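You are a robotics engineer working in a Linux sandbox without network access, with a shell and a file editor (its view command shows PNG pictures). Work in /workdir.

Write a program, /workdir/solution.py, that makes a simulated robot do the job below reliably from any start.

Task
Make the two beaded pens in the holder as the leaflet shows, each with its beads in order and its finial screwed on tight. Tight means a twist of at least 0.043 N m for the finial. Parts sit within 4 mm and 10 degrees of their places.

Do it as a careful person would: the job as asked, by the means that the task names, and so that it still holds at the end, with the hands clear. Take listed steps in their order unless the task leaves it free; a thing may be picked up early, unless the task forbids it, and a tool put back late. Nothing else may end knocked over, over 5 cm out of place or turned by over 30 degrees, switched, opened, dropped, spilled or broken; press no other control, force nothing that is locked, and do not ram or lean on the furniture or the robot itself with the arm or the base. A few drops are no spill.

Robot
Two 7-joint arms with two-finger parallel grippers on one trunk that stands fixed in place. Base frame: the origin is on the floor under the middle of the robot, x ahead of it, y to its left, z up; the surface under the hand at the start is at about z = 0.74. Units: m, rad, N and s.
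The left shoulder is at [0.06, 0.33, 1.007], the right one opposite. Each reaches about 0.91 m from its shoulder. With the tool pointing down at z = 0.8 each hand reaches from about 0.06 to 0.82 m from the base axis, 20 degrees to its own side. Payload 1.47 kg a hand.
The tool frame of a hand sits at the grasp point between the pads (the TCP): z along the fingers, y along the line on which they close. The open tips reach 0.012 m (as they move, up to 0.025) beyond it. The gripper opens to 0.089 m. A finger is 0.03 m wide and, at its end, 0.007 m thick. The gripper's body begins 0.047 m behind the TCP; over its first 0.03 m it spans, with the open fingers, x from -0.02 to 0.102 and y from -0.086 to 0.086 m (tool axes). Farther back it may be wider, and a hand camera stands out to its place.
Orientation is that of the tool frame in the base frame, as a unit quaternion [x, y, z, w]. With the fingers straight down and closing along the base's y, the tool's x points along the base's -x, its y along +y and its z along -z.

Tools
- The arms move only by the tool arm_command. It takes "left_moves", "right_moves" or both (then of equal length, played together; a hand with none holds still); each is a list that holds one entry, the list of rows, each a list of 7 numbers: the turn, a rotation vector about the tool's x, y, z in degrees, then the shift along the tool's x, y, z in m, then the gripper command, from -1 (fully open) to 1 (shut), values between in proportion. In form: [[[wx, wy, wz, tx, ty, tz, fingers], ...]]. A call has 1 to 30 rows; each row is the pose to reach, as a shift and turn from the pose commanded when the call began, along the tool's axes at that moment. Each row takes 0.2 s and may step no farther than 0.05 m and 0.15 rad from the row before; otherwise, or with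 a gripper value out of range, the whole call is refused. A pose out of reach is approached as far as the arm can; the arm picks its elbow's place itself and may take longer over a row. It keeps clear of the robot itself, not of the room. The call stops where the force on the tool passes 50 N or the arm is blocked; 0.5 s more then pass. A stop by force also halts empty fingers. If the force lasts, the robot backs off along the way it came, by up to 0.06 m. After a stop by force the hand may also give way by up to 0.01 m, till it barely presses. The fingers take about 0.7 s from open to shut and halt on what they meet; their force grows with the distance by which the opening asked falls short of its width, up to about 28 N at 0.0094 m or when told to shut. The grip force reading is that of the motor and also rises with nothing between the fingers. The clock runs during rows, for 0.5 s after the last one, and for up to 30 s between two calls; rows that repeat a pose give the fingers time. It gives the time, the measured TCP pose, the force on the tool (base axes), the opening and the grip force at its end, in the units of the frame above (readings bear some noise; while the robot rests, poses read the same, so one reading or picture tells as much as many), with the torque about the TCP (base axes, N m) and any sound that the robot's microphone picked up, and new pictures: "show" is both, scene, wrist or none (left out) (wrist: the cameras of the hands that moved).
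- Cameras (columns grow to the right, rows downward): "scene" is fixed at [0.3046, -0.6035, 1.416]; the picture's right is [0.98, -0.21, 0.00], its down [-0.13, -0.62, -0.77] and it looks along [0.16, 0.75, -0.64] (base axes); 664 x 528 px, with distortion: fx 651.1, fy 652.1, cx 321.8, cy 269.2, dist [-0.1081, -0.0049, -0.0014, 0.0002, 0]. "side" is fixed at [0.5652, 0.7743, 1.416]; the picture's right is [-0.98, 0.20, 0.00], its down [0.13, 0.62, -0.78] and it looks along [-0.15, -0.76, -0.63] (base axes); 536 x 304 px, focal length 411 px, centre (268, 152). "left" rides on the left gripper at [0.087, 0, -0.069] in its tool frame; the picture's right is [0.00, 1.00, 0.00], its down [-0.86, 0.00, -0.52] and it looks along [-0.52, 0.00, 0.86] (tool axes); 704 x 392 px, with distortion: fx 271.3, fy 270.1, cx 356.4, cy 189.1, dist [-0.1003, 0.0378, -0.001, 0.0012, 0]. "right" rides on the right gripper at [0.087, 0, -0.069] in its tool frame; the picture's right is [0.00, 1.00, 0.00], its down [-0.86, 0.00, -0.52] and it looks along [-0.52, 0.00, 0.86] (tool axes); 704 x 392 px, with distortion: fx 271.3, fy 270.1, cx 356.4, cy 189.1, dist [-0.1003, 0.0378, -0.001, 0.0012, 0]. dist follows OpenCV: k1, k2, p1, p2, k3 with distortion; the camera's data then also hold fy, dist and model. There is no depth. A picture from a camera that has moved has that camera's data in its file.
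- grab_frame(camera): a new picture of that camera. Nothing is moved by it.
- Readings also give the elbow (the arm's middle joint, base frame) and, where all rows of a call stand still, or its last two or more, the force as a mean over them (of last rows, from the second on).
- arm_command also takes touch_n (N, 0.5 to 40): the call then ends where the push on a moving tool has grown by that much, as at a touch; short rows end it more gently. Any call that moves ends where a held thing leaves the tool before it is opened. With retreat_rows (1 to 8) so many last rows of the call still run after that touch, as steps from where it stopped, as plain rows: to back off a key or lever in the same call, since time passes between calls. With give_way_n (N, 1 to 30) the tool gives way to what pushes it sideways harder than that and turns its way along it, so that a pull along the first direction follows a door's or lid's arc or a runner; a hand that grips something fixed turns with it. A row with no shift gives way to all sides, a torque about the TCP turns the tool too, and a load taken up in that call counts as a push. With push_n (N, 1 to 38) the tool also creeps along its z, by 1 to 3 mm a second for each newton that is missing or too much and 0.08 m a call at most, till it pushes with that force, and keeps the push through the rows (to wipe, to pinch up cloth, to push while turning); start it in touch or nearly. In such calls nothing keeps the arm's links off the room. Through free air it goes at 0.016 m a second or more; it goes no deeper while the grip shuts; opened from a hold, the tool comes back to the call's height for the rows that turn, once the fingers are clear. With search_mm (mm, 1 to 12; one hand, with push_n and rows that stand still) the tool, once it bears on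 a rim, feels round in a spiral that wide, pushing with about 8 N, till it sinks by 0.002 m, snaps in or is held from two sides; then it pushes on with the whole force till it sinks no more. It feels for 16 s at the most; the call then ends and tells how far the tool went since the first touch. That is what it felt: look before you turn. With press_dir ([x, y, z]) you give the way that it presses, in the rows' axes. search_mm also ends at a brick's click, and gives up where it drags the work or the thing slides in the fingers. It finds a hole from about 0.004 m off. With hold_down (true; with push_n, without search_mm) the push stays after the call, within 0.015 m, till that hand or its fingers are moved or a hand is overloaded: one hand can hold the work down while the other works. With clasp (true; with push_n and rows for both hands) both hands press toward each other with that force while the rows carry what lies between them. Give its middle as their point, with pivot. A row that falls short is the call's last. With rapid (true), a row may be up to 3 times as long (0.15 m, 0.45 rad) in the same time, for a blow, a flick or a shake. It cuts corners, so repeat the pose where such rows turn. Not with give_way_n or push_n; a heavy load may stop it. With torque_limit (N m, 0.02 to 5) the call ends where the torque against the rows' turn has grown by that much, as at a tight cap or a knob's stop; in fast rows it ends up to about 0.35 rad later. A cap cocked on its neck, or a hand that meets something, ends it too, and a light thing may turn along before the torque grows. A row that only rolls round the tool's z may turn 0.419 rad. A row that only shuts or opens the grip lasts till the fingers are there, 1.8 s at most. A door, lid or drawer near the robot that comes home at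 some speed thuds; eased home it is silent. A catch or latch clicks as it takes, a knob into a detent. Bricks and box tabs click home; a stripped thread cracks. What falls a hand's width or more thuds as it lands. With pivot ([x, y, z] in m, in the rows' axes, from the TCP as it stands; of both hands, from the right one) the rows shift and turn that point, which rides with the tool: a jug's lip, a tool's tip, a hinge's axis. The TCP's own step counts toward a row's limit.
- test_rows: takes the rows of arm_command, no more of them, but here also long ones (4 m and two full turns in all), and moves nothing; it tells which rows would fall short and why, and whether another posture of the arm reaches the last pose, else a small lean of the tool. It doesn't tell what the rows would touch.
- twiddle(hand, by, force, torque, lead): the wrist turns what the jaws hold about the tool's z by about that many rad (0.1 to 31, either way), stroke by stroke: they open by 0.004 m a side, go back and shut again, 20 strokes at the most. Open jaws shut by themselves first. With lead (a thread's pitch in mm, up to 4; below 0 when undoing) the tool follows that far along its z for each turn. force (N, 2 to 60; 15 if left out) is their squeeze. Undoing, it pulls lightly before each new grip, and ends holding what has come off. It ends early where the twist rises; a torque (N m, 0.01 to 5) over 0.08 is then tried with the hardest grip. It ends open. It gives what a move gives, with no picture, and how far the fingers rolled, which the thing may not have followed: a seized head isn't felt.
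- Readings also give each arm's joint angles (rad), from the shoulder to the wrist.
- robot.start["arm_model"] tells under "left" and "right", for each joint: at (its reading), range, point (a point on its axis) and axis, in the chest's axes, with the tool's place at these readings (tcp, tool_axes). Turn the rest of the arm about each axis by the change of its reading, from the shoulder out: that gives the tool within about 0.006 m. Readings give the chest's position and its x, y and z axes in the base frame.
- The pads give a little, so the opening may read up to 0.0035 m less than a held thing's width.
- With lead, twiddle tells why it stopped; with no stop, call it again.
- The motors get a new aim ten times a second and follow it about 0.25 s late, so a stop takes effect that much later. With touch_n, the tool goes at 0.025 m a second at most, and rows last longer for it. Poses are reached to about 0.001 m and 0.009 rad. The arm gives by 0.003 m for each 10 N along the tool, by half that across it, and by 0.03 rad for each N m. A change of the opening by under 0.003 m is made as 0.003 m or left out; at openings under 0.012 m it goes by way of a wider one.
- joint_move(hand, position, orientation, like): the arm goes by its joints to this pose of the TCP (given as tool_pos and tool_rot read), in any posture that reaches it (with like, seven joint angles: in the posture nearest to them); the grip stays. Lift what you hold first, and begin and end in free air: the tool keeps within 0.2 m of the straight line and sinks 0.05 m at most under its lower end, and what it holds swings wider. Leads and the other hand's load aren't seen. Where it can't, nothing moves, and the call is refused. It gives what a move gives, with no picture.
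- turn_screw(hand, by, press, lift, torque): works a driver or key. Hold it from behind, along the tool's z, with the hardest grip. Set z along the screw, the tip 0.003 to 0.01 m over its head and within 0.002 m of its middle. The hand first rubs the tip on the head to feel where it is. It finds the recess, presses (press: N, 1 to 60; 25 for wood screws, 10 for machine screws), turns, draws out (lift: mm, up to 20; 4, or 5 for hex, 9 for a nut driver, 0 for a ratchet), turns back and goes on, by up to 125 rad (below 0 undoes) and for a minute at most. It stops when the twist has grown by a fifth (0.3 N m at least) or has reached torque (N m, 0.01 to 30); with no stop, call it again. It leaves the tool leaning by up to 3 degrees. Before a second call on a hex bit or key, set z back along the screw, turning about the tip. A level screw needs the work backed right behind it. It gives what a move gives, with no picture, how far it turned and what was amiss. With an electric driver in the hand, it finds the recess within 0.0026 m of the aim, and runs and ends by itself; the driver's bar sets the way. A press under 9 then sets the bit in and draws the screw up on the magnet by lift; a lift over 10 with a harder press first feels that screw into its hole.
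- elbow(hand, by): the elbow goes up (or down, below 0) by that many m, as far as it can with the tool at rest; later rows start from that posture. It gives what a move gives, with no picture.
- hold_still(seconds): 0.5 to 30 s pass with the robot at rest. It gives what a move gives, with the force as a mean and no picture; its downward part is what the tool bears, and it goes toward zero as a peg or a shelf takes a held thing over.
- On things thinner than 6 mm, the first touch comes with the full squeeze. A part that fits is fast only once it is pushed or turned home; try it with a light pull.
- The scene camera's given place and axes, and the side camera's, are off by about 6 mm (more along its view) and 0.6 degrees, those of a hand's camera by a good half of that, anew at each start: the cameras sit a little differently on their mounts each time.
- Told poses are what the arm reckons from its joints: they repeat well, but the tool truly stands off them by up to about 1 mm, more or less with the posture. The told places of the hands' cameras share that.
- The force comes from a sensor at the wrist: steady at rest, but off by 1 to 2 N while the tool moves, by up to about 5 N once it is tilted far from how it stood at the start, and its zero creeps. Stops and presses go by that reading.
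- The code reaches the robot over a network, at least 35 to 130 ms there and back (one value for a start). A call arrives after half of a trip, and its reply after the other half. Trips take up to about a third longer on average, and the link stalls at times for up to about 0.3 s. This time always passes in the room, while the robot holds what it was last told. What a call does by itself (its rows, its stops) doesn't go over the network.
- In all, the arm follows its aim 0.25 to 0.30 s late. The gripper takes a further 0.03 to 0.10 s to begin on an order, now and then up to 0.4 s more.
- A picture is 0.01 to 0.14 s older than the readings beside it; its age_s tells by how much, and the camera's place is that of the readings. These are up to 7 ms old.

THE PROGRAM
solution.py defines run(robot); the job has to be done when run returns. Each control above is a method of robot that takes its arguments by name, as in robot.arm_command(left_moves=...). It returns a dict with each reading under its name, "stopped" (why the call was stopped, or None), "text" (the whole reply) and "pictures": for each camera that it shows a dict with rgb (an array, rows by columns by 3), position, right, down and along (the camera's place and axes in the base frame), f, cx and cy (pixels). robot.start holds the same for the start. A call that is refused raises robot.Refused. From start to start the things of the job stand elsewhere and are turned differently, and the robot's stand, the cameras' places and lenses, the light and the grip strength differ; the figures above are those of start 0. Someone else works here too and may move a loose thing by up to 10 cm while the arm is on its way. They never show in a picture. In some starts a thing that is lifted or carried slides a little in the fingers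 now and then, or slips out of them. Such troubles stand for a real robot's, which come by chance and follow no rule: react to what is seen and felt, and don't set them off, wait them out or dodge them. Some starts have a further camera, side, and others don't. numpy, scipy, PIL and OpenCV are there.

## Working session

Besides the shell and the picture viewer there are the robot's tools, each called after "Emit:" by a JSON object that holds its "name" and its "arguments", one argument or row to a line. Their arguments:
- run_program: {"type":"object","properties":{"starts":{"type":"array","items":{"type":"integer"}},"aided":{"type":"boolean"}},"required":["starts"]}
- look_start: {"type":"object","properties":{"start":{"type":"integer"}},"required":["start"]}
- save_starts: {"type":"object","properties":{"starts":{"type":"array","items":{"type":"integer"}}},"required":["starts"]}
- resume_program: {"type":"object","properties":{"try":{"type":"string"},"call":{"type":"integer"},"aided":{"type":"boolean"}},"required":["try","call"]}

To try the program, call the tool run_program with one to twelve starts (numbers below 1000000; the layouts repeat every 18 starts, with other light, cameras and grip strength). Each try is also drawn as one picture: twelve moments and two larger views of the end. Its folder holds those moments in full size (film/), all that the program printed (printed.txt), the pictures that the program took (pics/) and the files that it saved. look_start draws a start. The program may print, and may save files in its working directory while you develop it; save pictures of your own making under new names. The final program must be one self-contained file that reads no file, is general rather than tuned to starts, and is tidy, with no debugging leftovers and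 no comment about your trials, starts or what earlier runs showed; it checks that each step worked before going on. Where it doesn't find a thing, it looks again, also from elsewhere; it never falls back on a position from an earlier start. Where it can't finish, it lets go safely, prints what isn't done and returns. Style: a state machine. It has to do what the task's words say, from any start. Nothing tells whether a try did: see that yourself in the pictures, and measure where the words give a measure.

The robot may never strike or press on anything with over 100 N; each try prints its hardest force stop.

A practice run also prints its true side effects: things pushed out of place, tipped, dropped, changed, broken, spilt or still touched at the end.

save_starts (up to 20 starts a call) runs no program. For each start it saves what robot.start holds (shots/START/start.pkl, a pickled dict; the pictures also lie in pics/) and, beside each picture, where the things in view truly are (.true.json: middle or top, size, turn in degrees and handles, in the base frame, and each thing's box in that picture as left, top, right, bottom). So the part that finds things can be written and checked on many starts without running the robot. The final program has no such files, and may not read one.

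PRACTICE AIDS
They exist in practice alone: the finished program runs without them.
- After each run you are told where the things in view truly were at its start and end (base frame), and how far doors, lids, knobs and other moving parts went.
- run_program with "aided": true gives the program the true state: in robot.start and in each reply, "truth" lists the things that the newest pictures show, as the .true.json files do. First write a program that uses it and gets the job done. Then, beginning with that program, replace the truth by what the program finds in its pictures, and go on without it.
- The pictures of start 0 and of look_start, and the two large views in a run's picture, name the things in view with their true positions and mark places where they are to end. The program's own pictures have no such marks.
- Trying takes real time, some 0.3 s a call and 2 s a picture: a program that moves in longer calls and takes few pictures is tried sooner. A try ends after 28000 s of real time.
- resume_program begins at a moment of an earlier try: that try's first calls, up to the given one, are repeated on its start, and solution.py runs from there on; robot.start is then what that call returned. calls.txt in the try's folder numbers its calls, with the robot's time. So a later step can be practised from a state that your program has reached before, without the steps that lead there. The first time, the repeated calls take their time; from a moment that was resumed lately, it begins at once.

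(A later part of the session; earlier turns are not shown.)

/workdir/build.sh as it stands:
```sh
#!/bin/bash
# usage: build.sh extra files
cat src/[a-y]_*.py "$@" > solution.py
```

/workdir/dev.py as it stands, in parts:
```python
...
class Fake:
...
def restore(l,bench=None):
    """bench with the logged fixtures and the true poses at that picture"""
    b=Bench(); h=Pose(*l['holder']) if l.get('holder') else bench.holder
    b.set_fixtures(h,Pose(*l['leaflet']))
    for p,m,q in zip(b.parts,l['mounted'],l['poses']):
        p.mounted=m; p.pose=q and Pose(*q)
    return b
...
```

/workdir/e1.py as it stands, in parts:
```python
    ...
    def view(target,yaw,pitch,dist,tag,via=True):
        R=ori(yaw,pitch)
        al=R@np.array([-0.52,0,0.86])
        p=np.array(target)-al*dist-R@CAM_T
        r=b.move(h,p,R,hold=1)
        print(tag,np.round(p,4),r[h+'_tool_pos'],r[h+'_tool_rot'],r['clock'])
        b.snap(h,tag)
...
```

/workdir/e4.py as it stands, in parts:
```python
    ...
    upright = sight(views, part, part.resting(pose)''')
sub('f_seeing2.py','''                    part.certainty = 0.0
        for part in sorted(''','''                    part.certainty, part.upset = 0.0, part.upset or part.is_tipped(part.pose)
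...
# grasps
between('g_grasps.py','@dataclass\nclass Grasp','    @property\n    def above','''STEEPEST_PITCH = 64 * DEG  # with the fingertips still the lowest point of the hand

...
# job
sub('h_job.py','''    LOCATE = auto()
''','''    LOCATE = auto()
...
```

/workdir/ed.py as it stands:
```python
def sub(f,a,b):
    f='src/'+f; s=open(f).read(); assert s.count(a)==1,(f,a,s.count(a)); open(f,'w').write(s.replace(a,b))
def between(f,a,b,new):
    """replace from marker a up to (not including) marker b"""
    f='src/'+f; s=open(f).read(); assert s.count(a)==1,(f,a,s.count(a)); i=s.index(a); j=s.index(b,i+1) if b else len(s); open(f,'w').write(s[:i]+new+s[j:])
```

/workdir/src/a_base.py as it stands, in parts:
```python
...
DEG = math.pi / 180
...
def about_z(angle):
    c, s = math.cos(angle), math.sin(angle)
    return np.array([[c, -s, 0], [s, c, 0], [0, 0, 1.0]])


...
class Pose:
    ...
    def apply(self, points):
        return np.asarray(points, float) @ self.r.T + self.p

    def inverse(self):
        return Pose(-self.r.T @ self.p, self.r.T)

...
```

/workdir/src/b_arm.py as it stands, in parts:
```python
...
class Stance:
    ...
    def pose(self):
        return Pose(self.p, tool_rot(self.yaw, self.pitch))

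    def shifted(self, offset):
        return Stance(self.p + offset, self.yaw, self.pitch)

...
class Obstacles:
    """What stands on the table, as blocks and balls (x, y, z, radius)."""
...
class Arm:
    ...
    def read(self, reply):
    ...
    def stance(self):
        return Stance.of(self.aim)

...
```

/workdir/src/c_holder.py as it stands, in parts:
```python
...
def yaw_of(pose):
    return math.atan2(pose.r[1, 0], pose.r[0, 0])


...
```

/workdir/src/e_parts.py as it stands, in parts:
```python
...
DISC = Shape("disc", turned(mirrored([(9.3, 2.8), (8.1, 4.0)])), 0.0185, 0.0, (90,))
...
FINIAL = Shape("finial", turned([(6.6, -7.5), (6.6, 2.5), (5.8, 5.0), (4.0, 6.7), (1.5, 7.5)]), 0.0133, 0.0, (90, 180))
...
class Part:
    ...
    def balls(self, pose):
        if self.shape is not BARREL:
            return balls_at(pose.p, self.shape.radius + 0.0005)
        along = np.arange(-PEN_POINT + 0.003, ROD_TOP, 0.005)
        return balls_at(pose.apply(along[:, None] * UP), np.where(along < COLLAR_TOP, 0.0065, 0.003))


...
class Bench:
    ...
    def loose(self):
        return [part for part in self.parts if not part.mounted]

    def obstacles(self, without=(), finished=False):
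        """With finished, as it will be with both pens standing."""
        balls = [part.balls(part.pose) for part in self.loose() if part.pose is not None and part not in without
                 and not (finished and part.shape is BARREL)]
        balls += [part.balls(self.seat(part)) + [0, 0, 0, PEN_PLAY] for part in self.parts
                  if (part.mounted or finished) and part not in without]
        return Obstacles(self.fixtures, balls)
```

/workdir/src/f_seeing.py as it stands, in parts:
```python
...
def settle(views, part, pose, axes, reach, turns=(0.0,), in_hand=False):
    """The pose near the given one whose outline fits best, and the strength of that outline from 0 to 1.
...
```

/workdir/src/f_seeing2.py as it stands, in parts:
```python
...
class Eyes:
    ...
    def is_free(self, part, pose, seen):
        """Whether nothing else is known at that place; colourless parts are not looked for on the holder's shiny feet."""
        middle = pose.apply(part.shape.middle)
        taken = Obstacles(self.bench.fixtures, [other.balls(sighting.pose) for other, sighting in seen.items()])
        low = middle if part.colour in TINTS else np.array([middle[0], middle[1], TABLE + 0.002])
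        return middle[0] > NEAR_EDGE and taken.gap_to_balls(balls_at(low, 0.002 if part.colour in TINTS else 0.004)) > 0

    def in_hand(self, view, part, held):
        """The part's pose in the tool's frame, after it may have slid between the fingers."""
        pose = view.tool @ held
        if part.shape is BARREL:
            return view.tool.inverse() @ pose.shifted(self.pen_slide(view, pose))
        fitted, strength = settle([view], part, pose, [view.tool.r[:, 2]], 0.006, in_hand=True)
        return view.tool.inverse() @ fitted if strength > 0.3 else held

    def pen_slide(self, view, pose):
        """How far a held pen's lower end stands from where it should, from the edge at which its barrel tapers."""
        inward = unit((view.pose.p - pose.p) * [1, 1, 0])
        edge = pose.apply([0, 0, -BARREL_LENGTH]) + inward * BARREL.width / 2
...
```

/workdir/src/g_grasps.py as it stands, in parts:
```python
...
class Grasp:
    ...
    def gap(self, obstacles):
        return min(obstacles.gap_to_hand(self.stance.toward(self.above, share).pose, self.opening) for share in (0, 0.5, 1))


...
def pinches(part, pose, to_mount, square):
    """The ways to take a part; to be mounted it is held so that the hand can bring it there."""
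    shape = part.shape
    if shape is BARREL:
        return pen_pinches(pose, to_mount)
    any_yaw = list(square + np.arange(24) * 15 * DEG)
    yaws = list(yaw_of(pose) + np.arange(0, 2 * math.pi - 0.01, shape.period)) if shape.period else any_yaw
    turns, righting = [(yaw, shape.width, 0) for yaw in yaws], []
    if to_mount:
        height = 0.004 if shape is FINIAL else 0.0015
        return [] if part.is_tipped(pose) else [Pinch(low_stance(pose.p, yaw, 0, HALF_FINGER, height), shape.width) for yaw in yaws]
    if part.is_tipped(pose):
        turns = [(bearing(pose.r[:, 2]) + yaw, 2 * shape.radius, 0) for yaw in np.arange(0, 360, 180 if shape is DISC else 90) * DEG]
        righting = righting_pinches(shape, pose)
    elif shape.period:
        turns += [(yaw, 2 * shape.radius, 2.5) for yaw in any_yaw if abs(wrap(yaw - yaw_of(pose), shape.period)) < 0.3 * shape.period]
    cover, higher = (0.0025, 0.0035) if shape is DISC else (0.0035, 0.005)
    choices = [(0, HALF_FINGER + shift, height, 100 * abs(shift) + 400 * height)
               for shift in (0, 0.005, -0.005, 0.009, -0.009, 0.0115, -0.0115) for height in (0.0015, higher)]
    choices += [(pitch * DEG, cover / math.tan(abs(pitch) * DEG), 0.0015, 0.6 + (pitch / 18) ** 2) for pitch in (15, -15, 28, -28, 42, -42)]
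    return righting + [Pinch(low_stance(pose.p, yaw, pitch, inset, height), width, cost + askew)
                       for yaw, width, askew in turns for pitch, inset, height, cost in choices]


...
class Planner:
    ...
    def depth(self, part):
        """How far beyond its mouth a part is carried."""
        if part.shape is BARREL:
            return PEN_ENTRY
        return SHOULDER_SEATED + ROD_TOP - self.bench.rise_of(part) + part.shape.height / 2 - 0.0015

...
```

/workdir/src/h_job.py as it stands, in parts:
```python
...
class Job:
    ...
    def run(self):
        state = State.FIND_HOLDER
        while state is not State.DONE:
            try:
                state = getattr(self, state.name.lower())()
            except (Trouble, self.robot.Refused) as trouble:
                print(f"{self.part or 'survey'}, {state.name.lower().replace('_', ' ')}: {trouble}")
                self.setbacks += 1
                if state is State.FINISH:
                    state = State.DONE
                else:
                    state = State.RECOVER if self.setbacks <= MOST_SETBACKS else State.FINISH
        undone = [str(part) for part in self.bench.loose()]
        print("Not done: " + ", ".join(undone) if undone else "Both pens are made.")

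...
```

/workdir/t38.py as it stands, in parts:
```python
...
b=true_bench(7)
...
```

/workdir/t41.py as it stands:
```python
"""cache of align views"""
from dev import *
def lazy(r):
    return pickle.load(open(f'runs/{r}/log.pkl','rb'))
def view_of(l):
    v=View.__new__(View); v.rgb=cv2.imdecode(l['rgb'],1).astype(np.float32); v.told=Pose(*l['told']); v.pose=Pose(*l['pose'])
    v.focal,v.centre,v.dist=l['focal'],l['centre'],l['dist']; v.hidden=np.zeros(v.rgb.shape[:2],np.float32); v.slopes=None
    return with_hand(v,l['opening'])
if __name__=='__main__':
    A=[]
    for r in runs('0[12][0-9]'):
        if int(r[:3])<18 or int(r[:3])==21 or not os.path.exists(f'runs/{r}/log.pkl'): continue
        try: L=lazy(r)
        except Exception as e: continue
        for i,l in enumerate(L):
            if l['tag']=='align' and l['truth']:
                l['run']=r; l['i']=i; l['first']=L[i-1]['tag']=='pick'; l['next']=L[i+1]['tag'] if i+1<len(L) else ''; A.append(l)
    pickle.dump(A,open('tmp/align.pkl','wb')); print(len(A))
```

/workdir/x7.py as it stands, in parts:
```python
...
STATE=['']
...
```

View /workdir/tmp/a.png

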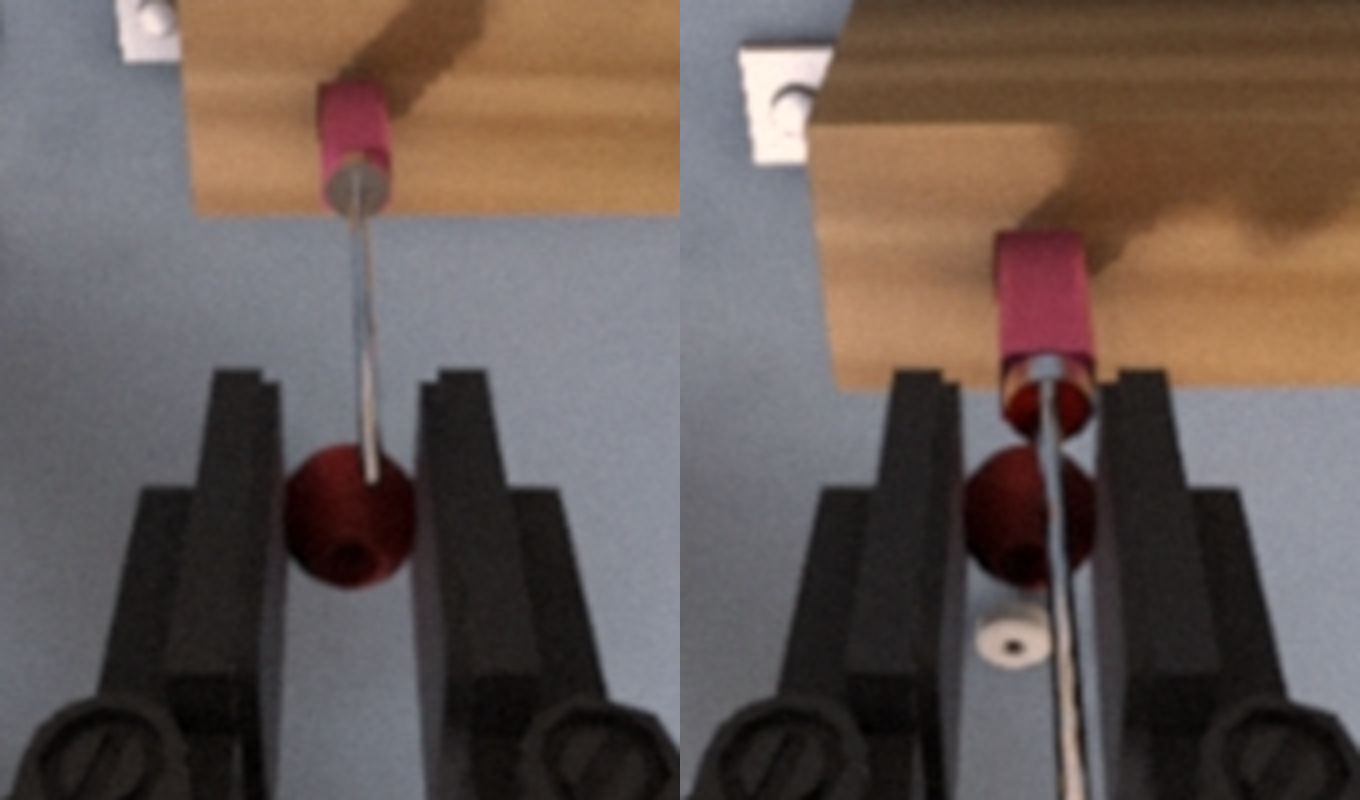

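```bash
cd /workdir; python - <<'E'
from ed import *
sub('f_seeing2.py','''        fitted, strength = settle([view], part, pose, [view.tool.r[:, 2]], 0.006, in_hand=True)
        return view.tool.inverse() @ fitted if strength > 0.3 else held
''','''        fitted, strength = settle([view], part, pose, [view.tool.r[:, 2]], 0.006, in_hand=True)
        sunk = (fitted.p - pose.p) @ view.tool.r[:, 2] if strength > 0.3 else 0.0
        # A part that sits lower looks like one that sits nearer to the camera, so the shift is shared between the two.
        nearer = (0.2 if part.shape is FINIAL else 0.55) * np.clip(sunk, -0.0035, 0.0025)
        return held.shifted([nearer, 0, sunk - nearer])
''')
sub('f_seeing2.py','''        taken = Obstacles(self.bench.fixtures, [other.balls(sighting.pose) for other, sighting in seen.items()])
''','''        twins = [other for other in self.bench.loose() if other is not part and other.shape is part.shape is FINIAL
                 and other.certainty > 0 and other not in seen]
        taken = Obstacles(self.bench.fixtures, [other.balls(sighting.pose) for other, sighting in seen.items()] +
                          [other.balls(other.pose) for other in twins])
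''')
sub('g_grasps.py','cover, higher = (0.0025, 0.0035) if shape is DISC','cover, higher = (0.0015, 0.003) if shape is DISC')
sub('h_job.py','except (Trouble, self.robot.Refused) as trouble:','except Exception as trouble:')
E
cat >> x7.py <<'E'
_move=Arm.move
def move(s,*a,**k):
    r=_move(s,*a,**k)
    if STATE[0] in('thread','start_finial','insert') and JOB.target is not None: print('#  move',mm(s.pose.p-JOB.target.p),np.round(s.force@about_z(JOB.target.yaw),1),np.round(s.torque@about_z(JOB.target.yaw),2),r,round(JOB.planner.depth(JOB.part)*1e3,1))
    return r
Arm.move=move
E
cat t38.py | head -30; python t38.py 2>&1 | tail -40
```

```text
from dev import *
import random
from multiprocessing import Pool
R=Fake(7); arms=[Arm(R,'left'),Arm(R,'right')]
b=true_bench(7)
for a in arms: a.holder=b.holder
for p in b.parts: p.certainty=0.5; p.mounted=True
P=Planner(b,arms)
k=int(sys.argv[1]); tilt=int(sys.argv[2]); part=b.parts[k]; part.mounted=False
def test(a):
    x,y=a; random.seed(x*1000+y)
    p=b.holder.apply([x*MM,y*MM,0]); part.pose=part.shape.tipped(p,tilt*DEG,random.uniform(0,6.28))
    if Obstacles(b.fixtures).gap_to_balls(balls_at(part.pose.p,part.shape.width/2))<0: return '#'
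    try:
        g,there=P.way_to_take(part,True,arms[1]); return '.' if there is None else 'r' if g.pinch.swing else 'a'
    except Trouble: return 'X'
xs=[64,50,42,37,33,30,20,10,0,-10,-20,-30,-33,-37,-42,-50,-64]; ys=[0,15,30,45,60,72,80,88,96,104,115]
with Pool(2) as pool: out=pool.map(test,[(x,y) for x in xs for y in ys])
for j,y in enumerate(ys): print('%4d'%y,' '.join(out[i*len(ys)+j] for i in range(len(xs))))
Traceback (most recent call last):
  File "/workdir/t38.py", line 9, in <module>
    k=int(sys.argv[1]); tilt=int(sys.argv[2]); part=b.parts[k]; part.mounted=False
          ~~~~~~~~^^^
IndexError: list index out of range
```

```bash
cd /workdir; ./build.sh x_common.py x7.py; python -c "import solution"
```

```text
(no output)
```

Emit:
{"name": "run_program", "arguments": {
  "starts": [77,78,79,80,81,82,83,84,85,86,87,88],
  "aided": true
}}

```text
start 77: the program ran to its end; ended at 850 s after 339 calls; force stops 0; side effects: none; picture: runs/028_start77/film.png
truly, at the start (base frame, m): pink pen barrel middle [0.522, 0.253, 0.745], turned -86.0 degrees; red round bead middle [0.62, 0.246, 0.747], turned 6.0 degrees; orange hexagon bead middle [0.448, 0.047, 0.747], turned 120.0 degrees; pink disc bead middle [0.569, -0.155, 0.744], turned 77.0 degrees; yellow cube bead middle [0.643, -0.225, 0.747], turned 115.0 degrees; teal pen barrel middle [0.504, -0.197, 0.745], turned 88.0 degrees; green cube bead middle [0.687, -0.001, 0.747], turned 146.0 degrees; black disc bead middle [0.423, -0.01, 0.744], turned -20.0 degrees; blue round bead middle [0.662, 0.374, 0.747], turned 127.0 degrees; teal disc bead middle [0.425, -0.128, 0.744], turned -83.0 degrees; purple hexagon bead middle [0.598, -0.057, 0.747], turned -32.0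 degrees; finial middle [0.617, 0.382, 0.748], turned -94.0 degrees; finial middle [0.604, 0.204, 0.748], turned 129.0 degrees
truly, at the end (base frame, m): pink pen barrel middle [0.525, 0.09, 0.82], turned -4.0 degrees; red round bead middle [0.525, 0.09, 0.835], turned 12.0 degrees; white disc bead middle [0.525, 0.09, 0.846], turned 120.0 degrees; orange hexagon bead middle [0.525, 0.09, 0.857], turned -98.0 degrees; pink disc bead middle [0.525, 0.09, 0.869], turned 50.0 degrees; yellow cube bead middle [0.525, 0.09, 0.88], turned 125.0 degrees; teal pen barrel middle [0.525, 0.01, 0.82], turned -3.0 degrees; green cube bead middle [0.525, 0.01, 0.835], turned 45.0 degrees; black disc bead middle [0.526, 0.01, 0.846], turned 23.0 degrees; teal disc bead middle [0.525, 0.01, 0.868], turned -42.0 degrees; purple hexagon bead middle [0.525, 0.01, 0.879], turned -33.0 degrees; finial middle [0.525, 0.09, 0.895], turned -98.0 degrees; finial middle [0.525, 0.01, 0.895], turned 141.0 degrees
weak finialL 0.35|mv teal discR [ 1. -4.] 0.76 locate|mv teal discR [0. 4.] 0.8 locate|miss 0 purple hexagonR not go onto the rod|miss 0 finialR not take on the rod|Both pens are made.

start 78: the program ran to its end; ended at 878 s after 333 calls; force stops 0; side effects: none; picture: runs/028_start78/film.png
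truly, at the start (base frame, m): pink pen barrel middle [0.488, 0.082, 0.745], turned -97.0 degrees; red round bead middle [0.484, -0.043, 0.747], turned -14.0 degrees; white disc bead middle [0.499, -0.401, 0.744], turned 1.0 degrees; orange hexagon bead middle [0.316, 0.008, 0.747], turned -75.0 degrees; pink disc bead middle [0.394, -0.379, 0.744], turned 138.0 degrees; yellow cube bead middle [0.701, -0.171, 0.747], turned 168.0 degrees; teal pen barrel middle [0.606, -0.247, 0.745], turned 114.0 degrees; green cube bead middle [0.666, 0.04, 0.747], turned 50.0 degrees; black disc bead middle [0.392, -0.203, 0.744], turned 140.0 degrees; blue round bead middle [0.596, -0.045, 0.747], turned -57.0 degrees; teal disc bead middle [0.478, -0.444, 0.744], turned -16.0 degrees; purple hexagon bead middle [0.465, 0.21, 0.747], turned 66.0 degrees; finial middle [0.718, 0.017, 0.748], turned -1.0 degrees; finial middle [0.587, -0.148, 0.748], turned -83.0 degrees
truly, at the end (base frame, m): pink pen barrel middle [0.525, -0.11, 0.82], turned -2.0 degrees; red round bead middle [0.524, -0.109, 0.835], turned -1.0 degrees; white disc bead middle [0.524, -0.109, 0.846], turned 15.0 degrees; orange hexagon bead middle [0.524, -0.109, 0.857], turned -152.0 degrees; pink disc bead middle [0.524, -0.109, 0.869], turned 173.0 degrees; yellow cube bead middle [0.524, -0.109, 0.88], turned 45.0 degrees; teal pen barrel middle [0.525, -0.19, 0.82], turned -4.0 degrees; green cube bead middle [0.526, -0.189, 0.835], turned 41.0 degrees; black disc bead middle [0.525, -0.189, 0.846], turned 122.0 degrees; blue round bead middle [0.525, -0.189, 0.857], turned -93.0 degrees; teal disc bead middle [0.525, -0.189, 0.868], turned -3.0 degrees; purple hexagon bead middle [0.525, -0.19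, 0.879], turned 26.0 degrees; finial middle [0.524, -0.109, 0.895], turned -34.0 degrees; finial middle [0.525, -0.19, 0.895], turned -100.0 degrees
gone pink barrelL pick|gone pink barrelL pick|Both pens are made.

start 79: the program ran to its end; ended at 879 s after 316 calls; force stops 0; side effects: none; picture: runs/028_start79/film.png
truly, at the start (base frame, m): pink pen barrel middle [0.543, 0.244, 0.745], turned -123.0 degrees; red round bead middle [0.628, 0.203, 0.747], turned -139.0 degrees; white disc bead middle [0.659, 0.051, 0.744], turned 22.0 degrees; orange hexagon bead middle [0.388, 0.038, 0.747], turned -76.0 degrees; pink disc bead middle [0.625, 0.005, 0.744], turned 38.0 degrees; yellow cube bead middle [0.482, -0.22, 0.747], turned -110.0 degrees; teal pen barrel middle [0.589, -0.08, 0.745], turned 88.0 degrees; green cube bead middle [0.514, 0.143, 0.747], turned -139.0 degrees; black disc bead middle [0.447, 0.158, 0.744], turned -9.0 degrees; blue round bead middle [0.595, 0.072, 0.747], turned -27.0 degrees; teal disc bead middle [0.427, -0.161, 0.744], turned 119.0 degrees; purple hexagon bead middle [0.697, 0.334, 0.747], turned 52.0 degrees; finial middle [0.466, -0.017, 0.748], turned 175.0 degrees; finial middle [0.563, -0.303, 0.748], turned -151.0 degrees
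truly, at the end (base frame, m): pink pen barrel middle [0.525, 0.04, 0.82], turned -2.0 degrees; white disc bead middle [0.525, 0.039, 0.846], turned 54.0 degrees; orange hexagon bead middle [0.525, 0.039, 0.857], turned -42.0 degrees; pink disc bead middle [0.525, 0.039, 0.869], turned 56.0 degrees; yellow cube bead middle [0.525, 0.039, 0.88], turned -146.0 degrees; teal pen barrel middle [0.525, -0.04, 0.82], turned -3.0 degrees; green cube bead middle [0.524, -0.04, 0.835], turned 132.0 degrees; black disc bead middle [0.525, -0.04, 0.846], turned 15.0 degrees; blue round bead middle [0.525, -0.04, 0.857], turned -24.0 degrees; teal disc bead middle [0.525, -0.04, 0.868], turned 176.0 degrees; finial middle [0.525, -0.04, 0.895], turned 127.0 degrees; finial middle [0.525, 0.039, 0.895], turned -158.0 degrees
weak finialL 0.32|gone pink barrelL pick|gone pink barrelL pick|Both pens are made.

start 80: the program ran to its end; ended at 903 s after 362 calls; force stops 0; side effects: none; picture: runs/028_start80/film.png
truly, at the start (base frame, m): pink pen barrel middle [0.44, 0.202, 0.745], turned -84.0 degrees; red round bead middle [0.643, 0.212, 0.747], turned -40.0 degrees; white disc bead middle [0.725, 0.006, 0.744], turned 36.0 degrees; orange hexagon bead middle [0.523, 0.087, 0.747], turned -44.0 degrees; pink disc bead middle [0.639, 0.164, 0.744], turned 142.0 degrees; yellow cube bead middle [0.403, 0.014, 0.747], turned -26.0 degrees; teal pen barrel middle [0.569, -0.222, 0.745], turned 109.0 degrees; green cube bead middle [0.593, 0.133, 0.747], turned -110.0 degrees; black disc bead middle [0.608, -0.03, 0.744], turned 41.0 degrees; blue round bead middle [0.646, -0.102, 0.747], turned 167.0 degrees; teal disc bead middle [0.486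, -0.089, 0.744], turned 66.0 degrees; purple hexagon bead middle [0.685, 0.225, 0.747], turned -13.0 degrees; finial middle [0.723, 0.148, 0.748], turned 27.0 degrees; finial middle [0.462, -0.188, 0.748], turned 20.0 degrees
truly, at the end (base frame, m): pink pen barrel middle [0.575, 0.04, 0.82], turned -4.0 degrees; red round bead middle [0.575, 0.04, 0.835], turned -45.0 degrees; white disc bead middle [0.575, 0.04, 0.846], turned -53.0 degrees; orange hexagon bead middle [0.576, 0.04, 0.857], turned -34.0 degrees; pink disc bead middle [0.576, 0.04, 0.869], turned 154.0 degrees; yellow cube bead middle [0.575, 0.04, 0.88], turned 42.0 degrees; teal pen barrel middle [0.575, -0.04, 0.82], turned -4.0 degrees; green cube bead middle [0.575, -0.04, 0.835], turned -50.0 degrees; black disc bead middle [0.575, -0.04, 0.846], turned 22.0 degrees; blue round bead middle [0.575, -0.04, 0.857], turned 151.0 degrees; teal disc bead middle [0.575, -0.04, 0.868], turned 89.0 degrees; purple hexagon bead middle [0.575, -0.04, 0.879], turned -34.0 degrees; finial middle [0.575, -0.04, 0.895], turned 68.0 degrees; finial middle [0.575, 0.04, 0.895], turned 2.0 degrees
[arm_command stopped: stopped in row 8 (right hand): the held thing left the tool; the commanded pos|white discL, set aside: the right hand did not arrive (stopped in row 8 (right hand): the held thing|mv white discL [36. 53.] 0.79 search|Both pens are made.

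start 81: the program ran to its end; ended at 900 s after 354 calls; force stops 0; side effects: none; picture: runs/028_start81/film.png
truly, at the start (base frame, m): pink pen barrel middle [0.562, 0.207, 0.745], turned -57.0 degrees; red round bead middle [0.682, 0.043, 0.747], turned -139.0 degrees; white disc bead middle [0.618, 0.092, 0.744], turned 69.0 degrees; orange hexagon bead middle [0.639, 0.293, 0.747], turned -90.0 degrees; pink disc bead middle [0.384, -0.091, 0.744], turned -34.0 degrees; yellow cube bead middle [0.726, -0.071, 0.747], turned 167.0 degrees; teal pen barrel middle [0.567, -0.202, 0.745], turned 85.0 degrees; green cube bead middle [0.479, 0.1, 0.747], turned 2.0 degrees; black disc bead middle [0.495, -0.161, 0.744], turned -165.0 degrees; blue round bead middle [0.724, -0.153, 0.747], turned 41.0 degrees; teal disc bead middle [0.458, -0.228, 0.744], turned 78.0 degrees; purple hexagon bead middle [0.457, 0.059, 0.747], turned -155.0 degrees; finial middle [0.737, -0.026, 0.748], turned -140.0 degrees; finial middle [0.38, -0.001, 0.748], turned 52.0 degrees
truly, at the end (base frame, m): pink pen barrel middle [0.575, 0.04, 0.82], turned 87.0 degrees; red round bead middle [0.575, 0.039, 0.835], turned -112.0 degrees; white disc bead middle [0.575, 0.04, 0.846], turned 88.0 degrees; orange hexagon bead middle [0.575, 0.039, 0.857], turned -93.0 degrees; pink disc bead middle [0.575, 0.04, 0.869], turned -63.0 degrees; yellow cube bead middle [0.575, 0.04, 0.88], turned -137.0 degrees; teal pen barrel middle [0.575, -0.04, 0.82], turned -2.0 degrees; green cube bead middle [0.575, -0.041, 0.835], turned -48.0 degrees; black disc bead middle [0.575, -0.041, 0.846], turned 175.0 degrees; blue round bead middle [0.575, -0.041,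 0.857], turned -11.0 degrees; teal disc bead middle [0.575, -0.041, 0.868], turned 48.0 degrees; purple hexagon bead middle [0.575, -0.041, 0.879], turned 145.0 degrees; finial middle [0.575, 0.04, 0.895], turned -113.0 degrees; finial middle [0.575, -0.041, 0.895], turned 13.0 degrees
weak finialL 0.29|mv pink barrelL [4. 2.] 0.74 pick|mv pink barrelL [-4. -2.] 0.74 locate|mv pink barrelL [4. 3.] 0.74 pick|mv teal barrelR [-0. 4.] 0.81 locate|mv white discL [0. 4.] 0.8 locate|Both pens are made.

start 82: the program ran to its end; ended at 455 s after 249 calls; force stops 0; side effects: none; picture: runs/028_start82/film.png
truly, at the start (base frame, m): pink pen barrel middle [0.619, 0.124, 0.745], turned -61.0 degrees; red round bead middle [0.707, -0.181, 0.747], turned -80.0 degrees; white disc bead middle [0.637, -0.35, 0.744], turned 81.0 degrees; orange hexagon bead middle [0.419, 0.064, 0.747], turned -18.0 degrees; pink disc bead middle [0.659, -0.223, 0.744], turned 180.0 degrees; yellow cube bead middle [0.547, -0.183, 0.747], turned -71.0 degrees; teal pen barrel middle [0.445, -0.249, 0.745], turned 118.0 degrees; green cube bead middle [0.726, -0.082, 0.747], turned 113.0 degrees; black disc bead middle [0.507, 0.017, 0.744], turned -78.0 degrees; blue round bead middle [0.776, -0.269, 0.747], turned -102.0 degrees; teal disc bead middle [0.603, -0.18, 0.744], turned 108.0 degrees; purple hexagon bead middle [0.584, 0.004, 0.747], turned -148.0 degrees; finial middle [0.535, -0.08, 0.748], turned 8.0 degrees; finial middle [0.709, -0.144, 0.748], turned -137.0 degrees
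truly, at the end (base frame, m): pink pen barrel middle [0.626, -0.059, 0.82], turned -90.0 degrees; red round bead middle [0.626, -0.058, 0.835], turned -6.0 degrees; white disc bead middle [0.627, -0.058, 0.846], turned 83.0 degrees; orange hexagon bead middle [0.627, -0.058, 0.857], turned -90.0 degrees; pink disc bead middle [0.659, -0.223, 0.744], turned 180.0 degrees; yellow cube bead middle [0.547, -0.183, 0.747], turned -71.0 degrees; teal pen barrel middle [0.626, -0.139, 0.82], turned 90.0 degrees; green cube bead middle [0.626, -0.138, 0.835], turned 135.0 degrees; black disc bead middle [0.626, -0.138, 0.846], turned -123.0 degrees; blue round bead middle [0.627, -0.139, 0.857], turned -98.0 degrees; teal disc bead middle [0.603, -0.18, 0.744], turned 108.0 degrees; purple hexagon bead middle [0.58, 0.06, 0.747], turned -148.0 degrees; finial middle [0.535, -0.08, 0.748], turned 8.0 degrees; finial middle [0.709, -0.144, 0.748], turned -137.0 degrees
teal discR, pick: there is no way to take it|teal discR, pick: there is no way to take it|teal discR, pick: there is no way to take it|teal discR, pick: there is no way to take it|slid orange hexagonL [-1.8 0. -1.4]|teal discR, pick: there is no way to take it|teal discR, pick: there is no way to take it|teal discR, pick: there is no way to take it|teal discR, pick: there is no way to take it|teal discR, pick: there is no way to take it|teal discR, pick: there is no way to take it|teal discR, pick: there is no way to take it|teal discR, pick: there is no way to take it|teal discR, pick: there is no way to take it|teal discR, pick: there is no way to take it|teal discR, pick: there is no way to take it|teal discR, pick: there is no way to take it|Not done: teal discR, pink discL, purple hexagonR, yellow cubeL, finialR,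 finialL

start 83: the program ran to its end; ended at 874 s after 356 calls; force stops 0; side effects: none; picture: runs/028_start83/film.png
truly, at the start (base frame, m): pink pen barrel middle [0.578, 0.047, 0.745], turned -58.0 degrees; red round bead middle [0.444, 0.086, 0.747], turned -144.0 degrees; white disc bead middle [0.709, -0.405, 0.744], turned 176.0 degrees; orange hexagon bead middle [0.604, 0.207, 0.747], turned 158.0 degrees; pink disc bead middle [0.549, -0.058, 0.744], turned 138.0 degrees; yellow cube bead middle [0.749, -0.204, 0.747], turned -14.0 degrees; teal pen barrel middle [0.638, -0.314, 0.745], turned 121.0 degrees; green cube bead middle [0.715, 0.048, 0.747], turned 76.0 degrees; black disc bead middle [0.56, -0.166, 0.744], turned 68.0 degrees; blue round bead middle [0.658, 0.017, 0.747], turned -35.0 degrees; teal disc bead middle [0.782, -0.342, 0.744], turned -113.0 degrees; purple hexagon bead middle [0.495, -0.145, 0.747], turned 80.0 degrees; finial middle [0.571, -0.112, 0.748], turned 90.0 degrees; finial middle [0.539, -0.212, 0.748], turned 158.0 degrees
truly, at the end (base frame, m): pink pen barrel middle [0.625, -0.11, 0.82], turned 86.0 degrees; red round bead middle [0.626, -0.11, 0.835], turned 167.0 degrees; white disc bead middle [0.625, -0.11, 0.846], turned 175.0 degrees; orange hexagon bead middle [0.626, -0.11, 0.857], turned 91.0 degrees; pink disc bead middle [0.625, -0.11, 0.869], turned 126.0 degrees; yellow cube bead middle [0.625, -0.11, 0.88], turned -42.0 degrees; teal pen barrel middle [0.625, -0.19, 0.82], turned 87.0 degrees; green cube bead middle [0.625, -0.19, 0.835], turned 38.0 degrees; black disc bead middle [0.625, -0.19, 0.846], turned 46.0 degrees; blue round bead middle [0.625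, -0.19, 0.857], turned -72.0 degrees; purple hexagon bead middle [0.625, -0.19, 0.879], turned 21.0 degrees; finial middle [0.625, -0.19, 0.895], turned 57.0 degrees; finial middle [0.625, -0.11, 0.895], turned -176.0 degrees
Both pens are made.

start 84: the program ran to its end; ended at 833 s after 328 calls; force stops 0; side effects: none; picture: runs/028_start84/film.png
truly, at the start (base frame, m): pink pen barrel middle [0.376, 0.144, 0.745], turned -76.0 degrees; red round bead middle [0.644, 0.058, 0.747], turned -105.0 degrees; white disc bead middle [0.65, -0.069, 0.744], turned 31.0 degrees; orange hexagon bead middle [0.487, 0.259, 0.747], turned 143.0 degrees; pink disc bead middle [0.586, -0.053, 0.744], turned 18.0 degrees; yellow cube bead middle [0.643, -0.226, 0.747], turned -134.0 degrees; teal pen barrel middle [0.468, -0.189, 0.745], turned 93.0 degrees; green cube bead middle [0.589, -0.014, 0.747], turned 88.0 degrees; black disc bead middle [0.36, -0.198, 0.744], turned 49.0 degrees; blue round bead middle [0.594, -0.104, 0.747], turned -85.0 degrees; teal disc bead middle [0.659, 0.012, 0.744], turned -79.0 degrees; purple hexagon bead middle [0.602, 0.237, 0.747], turned -110.0 degrees; finial middle [0.373, 0.32, 0.748], turned -126.0 degrees; finial middle [0.35, -0.081, 0.748], turned 110.0 degrees
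truly, at the end (base frame, m): pink pen barrel middle [0.525, 0.04, 0.82], turned -3.0 degrees; red round bead middle [0.524, 0.041, 0.835], turned -78.0 degrees; white disc bead middle [0.524, 0.04, 0.846], turned 22.0 degrees; orange hexagon bead middle [0.524, 0.04, 0.857], turned 149.0 degrees; pink disc bead middle [0.524, 0.04, 0.869], turned 4.0 degrees; yellow cube bead middle [0.524, 0.04, 0.88], turned -136.0 degrees; teal pen barrel middle [0.525, -0.04, 0.82], turned -4.0 degrees; green cube bead middle [0.525, -0.039, 0.835], turned -47.0 degrees; black disc bead middle [0.525, -0.04, 0.846], turned 108.0 degrees; blue round bead middle [0.525, -0.04, 0.857], turned -102.0 degrees; teal disc bead middle [0.525, -0.04, 0.868], turned -57.0 degrees; purple hexagon bead middle [0.525, -0.04, 0.879], turned -96.0 degrees; finial middle [0.525, -0.04, 0.895], turned -129.0 degrees; finial middle [0.525, 0.04, 0.895], turned 162.0 degrees
weak finialL 0.3|Both pens are made.

start 85: the program ran to its end; ended at 912 s after 361 calls; force stops 0; side effects: none; picture: runs/028_start85/film.png
truly, at the start (base frame, m): pink pen barrel middle [0.632, 0.058, 0.745], turned -121.0 degrees; red round bead middle [0.695, -0.063, 0.747], turned 156.0 degrees; white disc bead middle [0.681, -0.332, 0.744], turned -24.0 degrees; orange hexagon bead middle [0.522, 0.004, 0.747], turned -44.0 degrees; pink disc bead middle [0.783, -0.351, 0.744], turned 47.0 degrees; yellow cube bead middle [0.465, -0.282, 0.747], turned 100.0 degrees; teal pen barrel middle [0.536, -0.329, 0.745], turned 102.0 degrees; green cube bead middle [0.682, 0.19, 0.747], turned -59.0 degrees; black disc bead middle [0.709, -0.22, 0.744], turned -134.0 degrees; blue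 round bead middle [0.619, 0.152, 0.747], turned 68.0 degrees; teal disc bead middle [0.713, -0.433, 0.744], turned 54.0 degrees; purple hexagon bead middle [0.424, -0.157, 0.747], turned 95.0 degrees; finial middle [0.587, -0.289, 0.748], turned -127.0 degrees; finial middle [0.626, -0.076, 0.748], turned -22.0 degrees
truly, at the end (base frame, m): pink pen barrel middle [0.575, -0.11, 0.82], turned -92.0 degrees; red round bead middle [0.575, -0.11, 0.835], turned 109.0 degrees; white disc bead middle [0.574, -0.11, 0.846], turned -23.0 degrees; orange hexagon bead middle [0.575, -0.11, 0.857], turned -93.0 degrees; pink disc bead middle [0.574, -0.11, 0.869], turned 50.0 degrees; yellow cube bead middle [0.574, -0.11, 0.88], turned 135.0 degrees; teal pen barrel middle [0.575, -0.19, 0.82], turned 87.0 degrees; green cube bead middle [0.575, -0.19, 0.835], turned -139.0 degrees; black disc bead middle [0.575, -0.19, 0.846], turned -167.0 degrees; blue round bead middle [0.575, -0.19, 0.857], turned 18.0 degrees; teal disc bead middle [0.575, -0.19, 0.868], turned 64.0 degrees; purple hexagon bead middle [0.575, -0.19, 0.879], turned 86.0 degrees; finial middle [0.575, -0.111, 0.895], turned -173.0 degrees; finial middle [0.575, -0.19, 0.895], turned -55.0 degrees
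mv finialR [3. 4.] 0.74 pick|mv finialR [-122.28.] 0.33 locate|mv finialR [119. -33.] 0.64 locate|miss 0 yellow cubeL not go onto the rod|miss 1 yellow cubeL not go onto the rod|Both pens are made.

start 86: the program ran to its end; ended at 842 s after 336 calls; force stops 0; side effects: none; picture: runs/028_start86/film.png
truly, at the start (base frame, m): pink pen barrel middle [0.471, 0.254, 0.745], turned -91.0 degrees; red round bead middle [0.637, 0.265, 0.747], turned -83.0 degrees; white disc bead middle [0.453, 0.099, 0.744], turned -177.0 degrees; orange hexagon bead middle [0.585, -0.028, 0.747], turned 138.0 degrees; pink disc bead middle [0.336, 0.048, 0.744], turned 128.0 degrees; yellow cube bead middle [0.628, -0.029, 0.747], turned 37.0 degrees; teal pen barrel middle [0.489, -0.095, 0.745], turned 121.0 degrees; green cube bead middle [0.568, 0.231, 0.747], turned -133.0 degrees; black disc bead middle [0.622, 0.026, 0.744], turned -149.0 degrees; blue round bead middle [0.647, -0.155, 0.747], turned 78.0 degrees; teal disc bead middle [0.599, -0.147, 0.744], turned -24.0 degrees; purple hexagon bead middle [0.574, 0.314, 0.747], turned 19.0 degrees; finial middle [0.582, 0.052, 0.748], turned -151.0 degrees; finial middle [0.532, 0.173, 0.748], turned -147.0 degrees; leaflet middle [0.811, 0.062, 0.873], turned -84.0 degrees
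truly, at the end (base frame, m): pink pen barrel middle [0.525, 0.09, 0.82], turned -3.0 degrees; red round bead middle [0.524, 0.09, 0.835], turned -134.0 degrees; white disc bead middle [0.524, 0.09, 0.846], turned 44.0 degrees; orange hexagon bead middle [0.524, 0.09, 0.857], turned 83.0 degrees; pink disc bead middle [0.524, 0.09, 0.869], turned 60.0 degrees; yellow cube bead middle [0.524, 0.09, 0.88], turned 41.0 degrees; teal pen barrel middle [0.525, 0.01, 0.82], turned -4.0 degrees; green cube bead middle [0.525, 0.01, 0.835], turned -138.0 degrees; black disc bead middle [0.525, 0.01, 0.846], turned -126.0 degrees; blue round bead middle [0.525, 0.01, 0.857], turned 55.0 degrees; teal disc bead middle [0.525, 0.01, 0.868], turned -43.0 degrees; purple hexagon bead middle [0.525, 0.01, 0.879], turned 27.0 degrees; finial middle [0.525, 0.09, 0.895], turned 155.0 degrees; finial middle [0.525, 0.01, 0.895], turned -90.0 degrees
Both pens are made.

start 87: the program ran to its end; ended at 873 s after 337 calls; force stops 0; side effects: none; picture: runs/028_start87/film.png
truly, at the start (base frame, m): pink pen barrel middle [0.571, 0.22, 0.745], turned -65.0 degrees; red round bead middle [0.317, 0.1, 0.747], turned -179.0 degrees; white disc bead middle [0.432, 0.046, 0.744], turned -93.0 degrees; orange hexagon bead middle [0.672, 0.055, 0.747], turned 177.0 degrees; pink disc bead middle [0.674, -0.204, 0.744], turned -92.0 degrees; yellow cube bead middle [0.337, -0.267, 0.747], turned -108.0 degrees; teal pen barrel middle [0.355, -0.133, 0.745], turned 102.0 degrees; green cube bead middle [0.691, 0.198, 0.747], turned -146.0 degrees; black disc bead middle [0.619, -0.247, 0.744], turned 153.0 degrees; blue round bead middle [0.651, 0.257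, 0.747], turned 82.0 degrees; teal disc bead middle [0.591, -0.02, 0.744], turned 129.0 degrees; purple hexagon bead middle [0.31, 0.136, 0.747], turned 25.0 degrees; finial middle [0.569, 0.104, 0.748], turned -64.0 degrees; finial middle [0.438, -0.081, 0.748], turned 119.0 degrees; leaflet middle [0.849, 0.022, 0.873], turned -84.0 degrees
truly, at the end (base frame, m): pink pen barrel middle [0.525, 0.04, 0.82], turned -2.0 degrees; red round bead middle [0.525, 0.039, 0.835], turned -106.0 degrees; white disc bead middle [0.525, 0.039, 0.846], turned -142.0 degrees; orange hexagon bead middle [0.525, 0.039, 0.857], turned -94.0 degrees; pink disc bead middle [0.525, 0.039, 0.869], turned -112.0 degrees; yellow cube bead middle [0.526, 0.039, 0.88], turned -139.0 degrees; teal pen barrel middle [0.525, -0.04, 0.82], turned -2.0 degrees; green cube bead middle [0.525, -0.041, 0.835], turned -141.0 degrees; black disc bead middle [0.525, -0.04, 0.846], turned 132.0 degrees; blue round bead middle [0.525, -0.041, 0.857], turned 61.0 degrees; teal disc bead middle [0.525, -0.041, 0.868], turned 156.0 degrees; purple hexagon bead middle [0.525, -0.041, 0.879], turned -36.0 degrees; finial middle [0.526, -0.04, 0.895], turned 1.0 degrees; finial middle [0.526, 0.04, 0.895], turned 146.0 degrees
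miss 0 purple hexagonR not go onto the rod|slid finialR [-0.5 0. -2.1]|Both pens are made.

start 88: the program ran to its end; ended at 898 s after 340 calls; force stops 0; side effects: none; picture: runs/028_start88/film.png
truly, at the start (base frame, m): pink pen barrel middle [0.472, 0.104, 0.745], turned -73.0 degrees; red round bead middle [0.474, 0.002, 0.747], turned 102.0 degrees; white disc bead middle [0.401, -0.159, 0.744], turned -51.0 degrees; orange hexagon bead middle [0.588, 0.04, 0.747], turned 69.0 degrees; pink disc bead middle [0.525, -0.282, 0.744], turned 99.0 degrees; yellow cube bead middle [0.414, -0.242, 0.747], turned 140.0 degrees; teal pen barrel middle [0.531, -0.387, 0.745], turned 85.0 degrees; green cube bead middle [0.593, -0.075, 0.747], turned 5.0 degrees; black disc bead middle [0.459, -0.188, 0.744], turned 67.0 degrees; blue round bead middle [0.652, -0.147, 0.747], turned -12.0 degrees; teal disc bead middle [0.682, -0.073, 0.744], turned -39.0 degrees; purple hexagon bead middle [0.685, 0.186, 0.747], turned -112.0 degrees; finial middle [0.383, -0.027, 0.748], turned 118.0 degrees; finial middle [0.602, -0.356, 0.748], turned -144.0 degrees
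truly, at the end (base frame, m): pink pen barrel middle [0.525, -0.11, 0.82], turned -4.0 degrees; red round bead middle [0.525, -0.11, 0.835], turned 51.0 degrees; white disc bead middle [0.525, -0.11, 0.846], turned -93.0 degrees; orange hexagon bead middle [0.525, -0.11, 0.857], turned 23.0 degrees; yellow cube bead middle [0.525, -0.11, 0.88], turned 39.0 degrees; green cube bead middle [0.525, -0.189, 0.835], turned -48.0 degrees; black disc bead middle [0.525, -0.189, 0.846], turned 62.0 degrees; teal disc bead middle [0.525, -0.189, 0.868], turned 159.0 degrees; purple hexagon bead middle [0.525, -0.189, 0.879], turned -152.0 degrees; finial middle [0.525, -0.189, 0.895], turned 70.0 degrees
Both pens are made.
```

```bash
cd /workdir; cat > t45.py <<'E'
from t41 import *
R=Fake(7); arms=[Arm(R,'left'),Arm(R,'right')]
L=lazy('028_start82')
for i,l in enumerate(L):
    if l['tag']=='locate' and l['part']==8 and i+1<len(L):
        l=L[i+1]; b=restore(l)
        for a in arms: a.holder=b.holder
        for p in b.parts: p.certainty=0.5
        P=Planner(b,arms); part=b.parts[8]; ob=b.obstacles(without=[part])
        best=sorted(((Grasp(None,p.stance,p.width+0.008).gap(ob),round(p.stance.yaw/DEG),round(p.stance.pitch/DEG)) for p in pinches(part,part.pose,False,yaw_of(b.holder))),reverse=True)[:6]
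        print(i,mm(b.holder.p),mm(b.holder.inverse().apply(part.pose.p)),[(round(g*1e3,1),y,p) for g,y,p in best])
        if i>40: break
E
python t45.py; time python t38.py 4 0
```

```text
18 [624.9 -99.2 740.3] [-21.8 -80.8   3.7] [(0.8, 225, 0), (0.8, 45, 0), (0.2, 30, 0), (0.2, 210, 0), (-0.0, 225, 0), (-0.0, 45, 0)]
19 [624.9 -99.2 740.3] [-21.8 -80.1   3.7] [(0.8, 225, 0), (0.8, 45, 0), (-0.1, 225, 42), (-0.1, 225, 28), (-0.1, 225, 15), (-0.1, 210, 42)]
20 [624.9 -99.2 740.3] [-22.1 -80.1   3.7] [(0.8, 225, 0), (0.8, 45, 0), (0.1, 30, 0), (0.1, 210, 0), (-0.1, 225, 42), (-0.1, 225, 28)]
21 [624.9 -99.2 740.3] [-21.9 -80.3   3.7] [(0.8, 225, 0), (0.8, 45, 0), (0.1, 30, 0), (0.1, 210, 0), (-0.1, 225, 42), (-0.1, 225, 28)]
56 [624.9 -99.2 740.3] [-21.9 -80.4   3.7] [(-0.1, 225, 42), (-0.1, 195, 42), (-0.1, 180, 42), (-0.1, 45, -28), (-0.1, 45, -42), (-0.1, 30, -28)]
Still running in the background as job /tmp/bash_jobs.1000/3daeed548f97 (pid 6860).
```

```bash
cd /workdir; cat /tmp/bash_jobs.1000/3daeed548f97/stdout | tail -20; cat /tmp/bash_jobs.1000/3daeed548f97/rc 2>/dev/null; ps aux | grep t38 | head -5
```

```text
18 [624.9 -99.2 740.3] [-21.8 -80.8   3.7] [(0.8, 225, 0), (0.8, 45, 0), (0.2, 30, 0), (0.2, 210, 0), (-0.0, 225, 0), (-0.0, 45, 0)]
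19 [624.9 -99.2 740.3] [-21.8 -80.1   3.7] [(0.8, 225, 0), (0.8, 45, 0), (-0.1, 225, 42), (-0.1, 225, 28), (-0.1, 225, 15), (-0.1, 210, 42)]
20 [624.9 -99.2 740.3] [-22.1 -80.1   3.7] [(0.8, 225, 0), (0.8, 45, 0), (0.1, 30, 0), (0.1, 210, 0), (-0.1, 225, 42), (-0.1, 225, 28)]
21 [624.9 -99.2 740.3] [-21.9 -80.3   3.7] [(0.8, 225, 0), (0.8, 45, 0), (0.1, 30, 0), (0.1, 210, 0), (-0.1, 225, 42), (-0.1, 225, 28)]
56 [624.9 -99.2 740.3] [-21.9 -80.4   3.7] [(-0.1, 225, 42), (-0.1, 195, 42), (-0.1, 180, 42), (-0.1, 45, -28), (-0.1, 45, -42), (-0.1, 30, -28)]
agent     7097  0.0  0.0   4320  2652 ?        S    04:02   0:00 grep t38
```

```bash
cd /workdir; kill -- -$(cat /tmp/bash_jobs.1000/3daeed548f97/pid); sleep 1; pkill -f t38.py; python - <<'E'
s=open('t38.py').read()
s=s.replace("part=b.parts[k]; part.mounted=False","part=b.parts[k]\nfor p in b.parts[k:]: p.mounted=False; p.pose=None")
open('t38.py','w').write(s)
E
time timeout 500 python t38.py 8 0
```

```text
   0 a a X X X # # # # # # # X X X a a
  15 a X X X X # # # # # # # X X X X a
  30 a X X X X # # # # # # # X X X a a
  45 a X X X X # # # # # # # X X X a a
  60 a a X X X # # # # # # # X X X a a
  72 . a a a X # # # # # # # X a a a .
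  80 . a a a a a X # # # X a a a a a .
  88 . a a a a a X # # # X a a a a a .
  96 . . . . a a a # # # a a a . . . .
 104 . . . a a . a a a a a . a a . . .
 115 . . . . . . a a a a a . . . . . .
real	1m19.617s
user	2m29.829s
sys	0m0.243s
```

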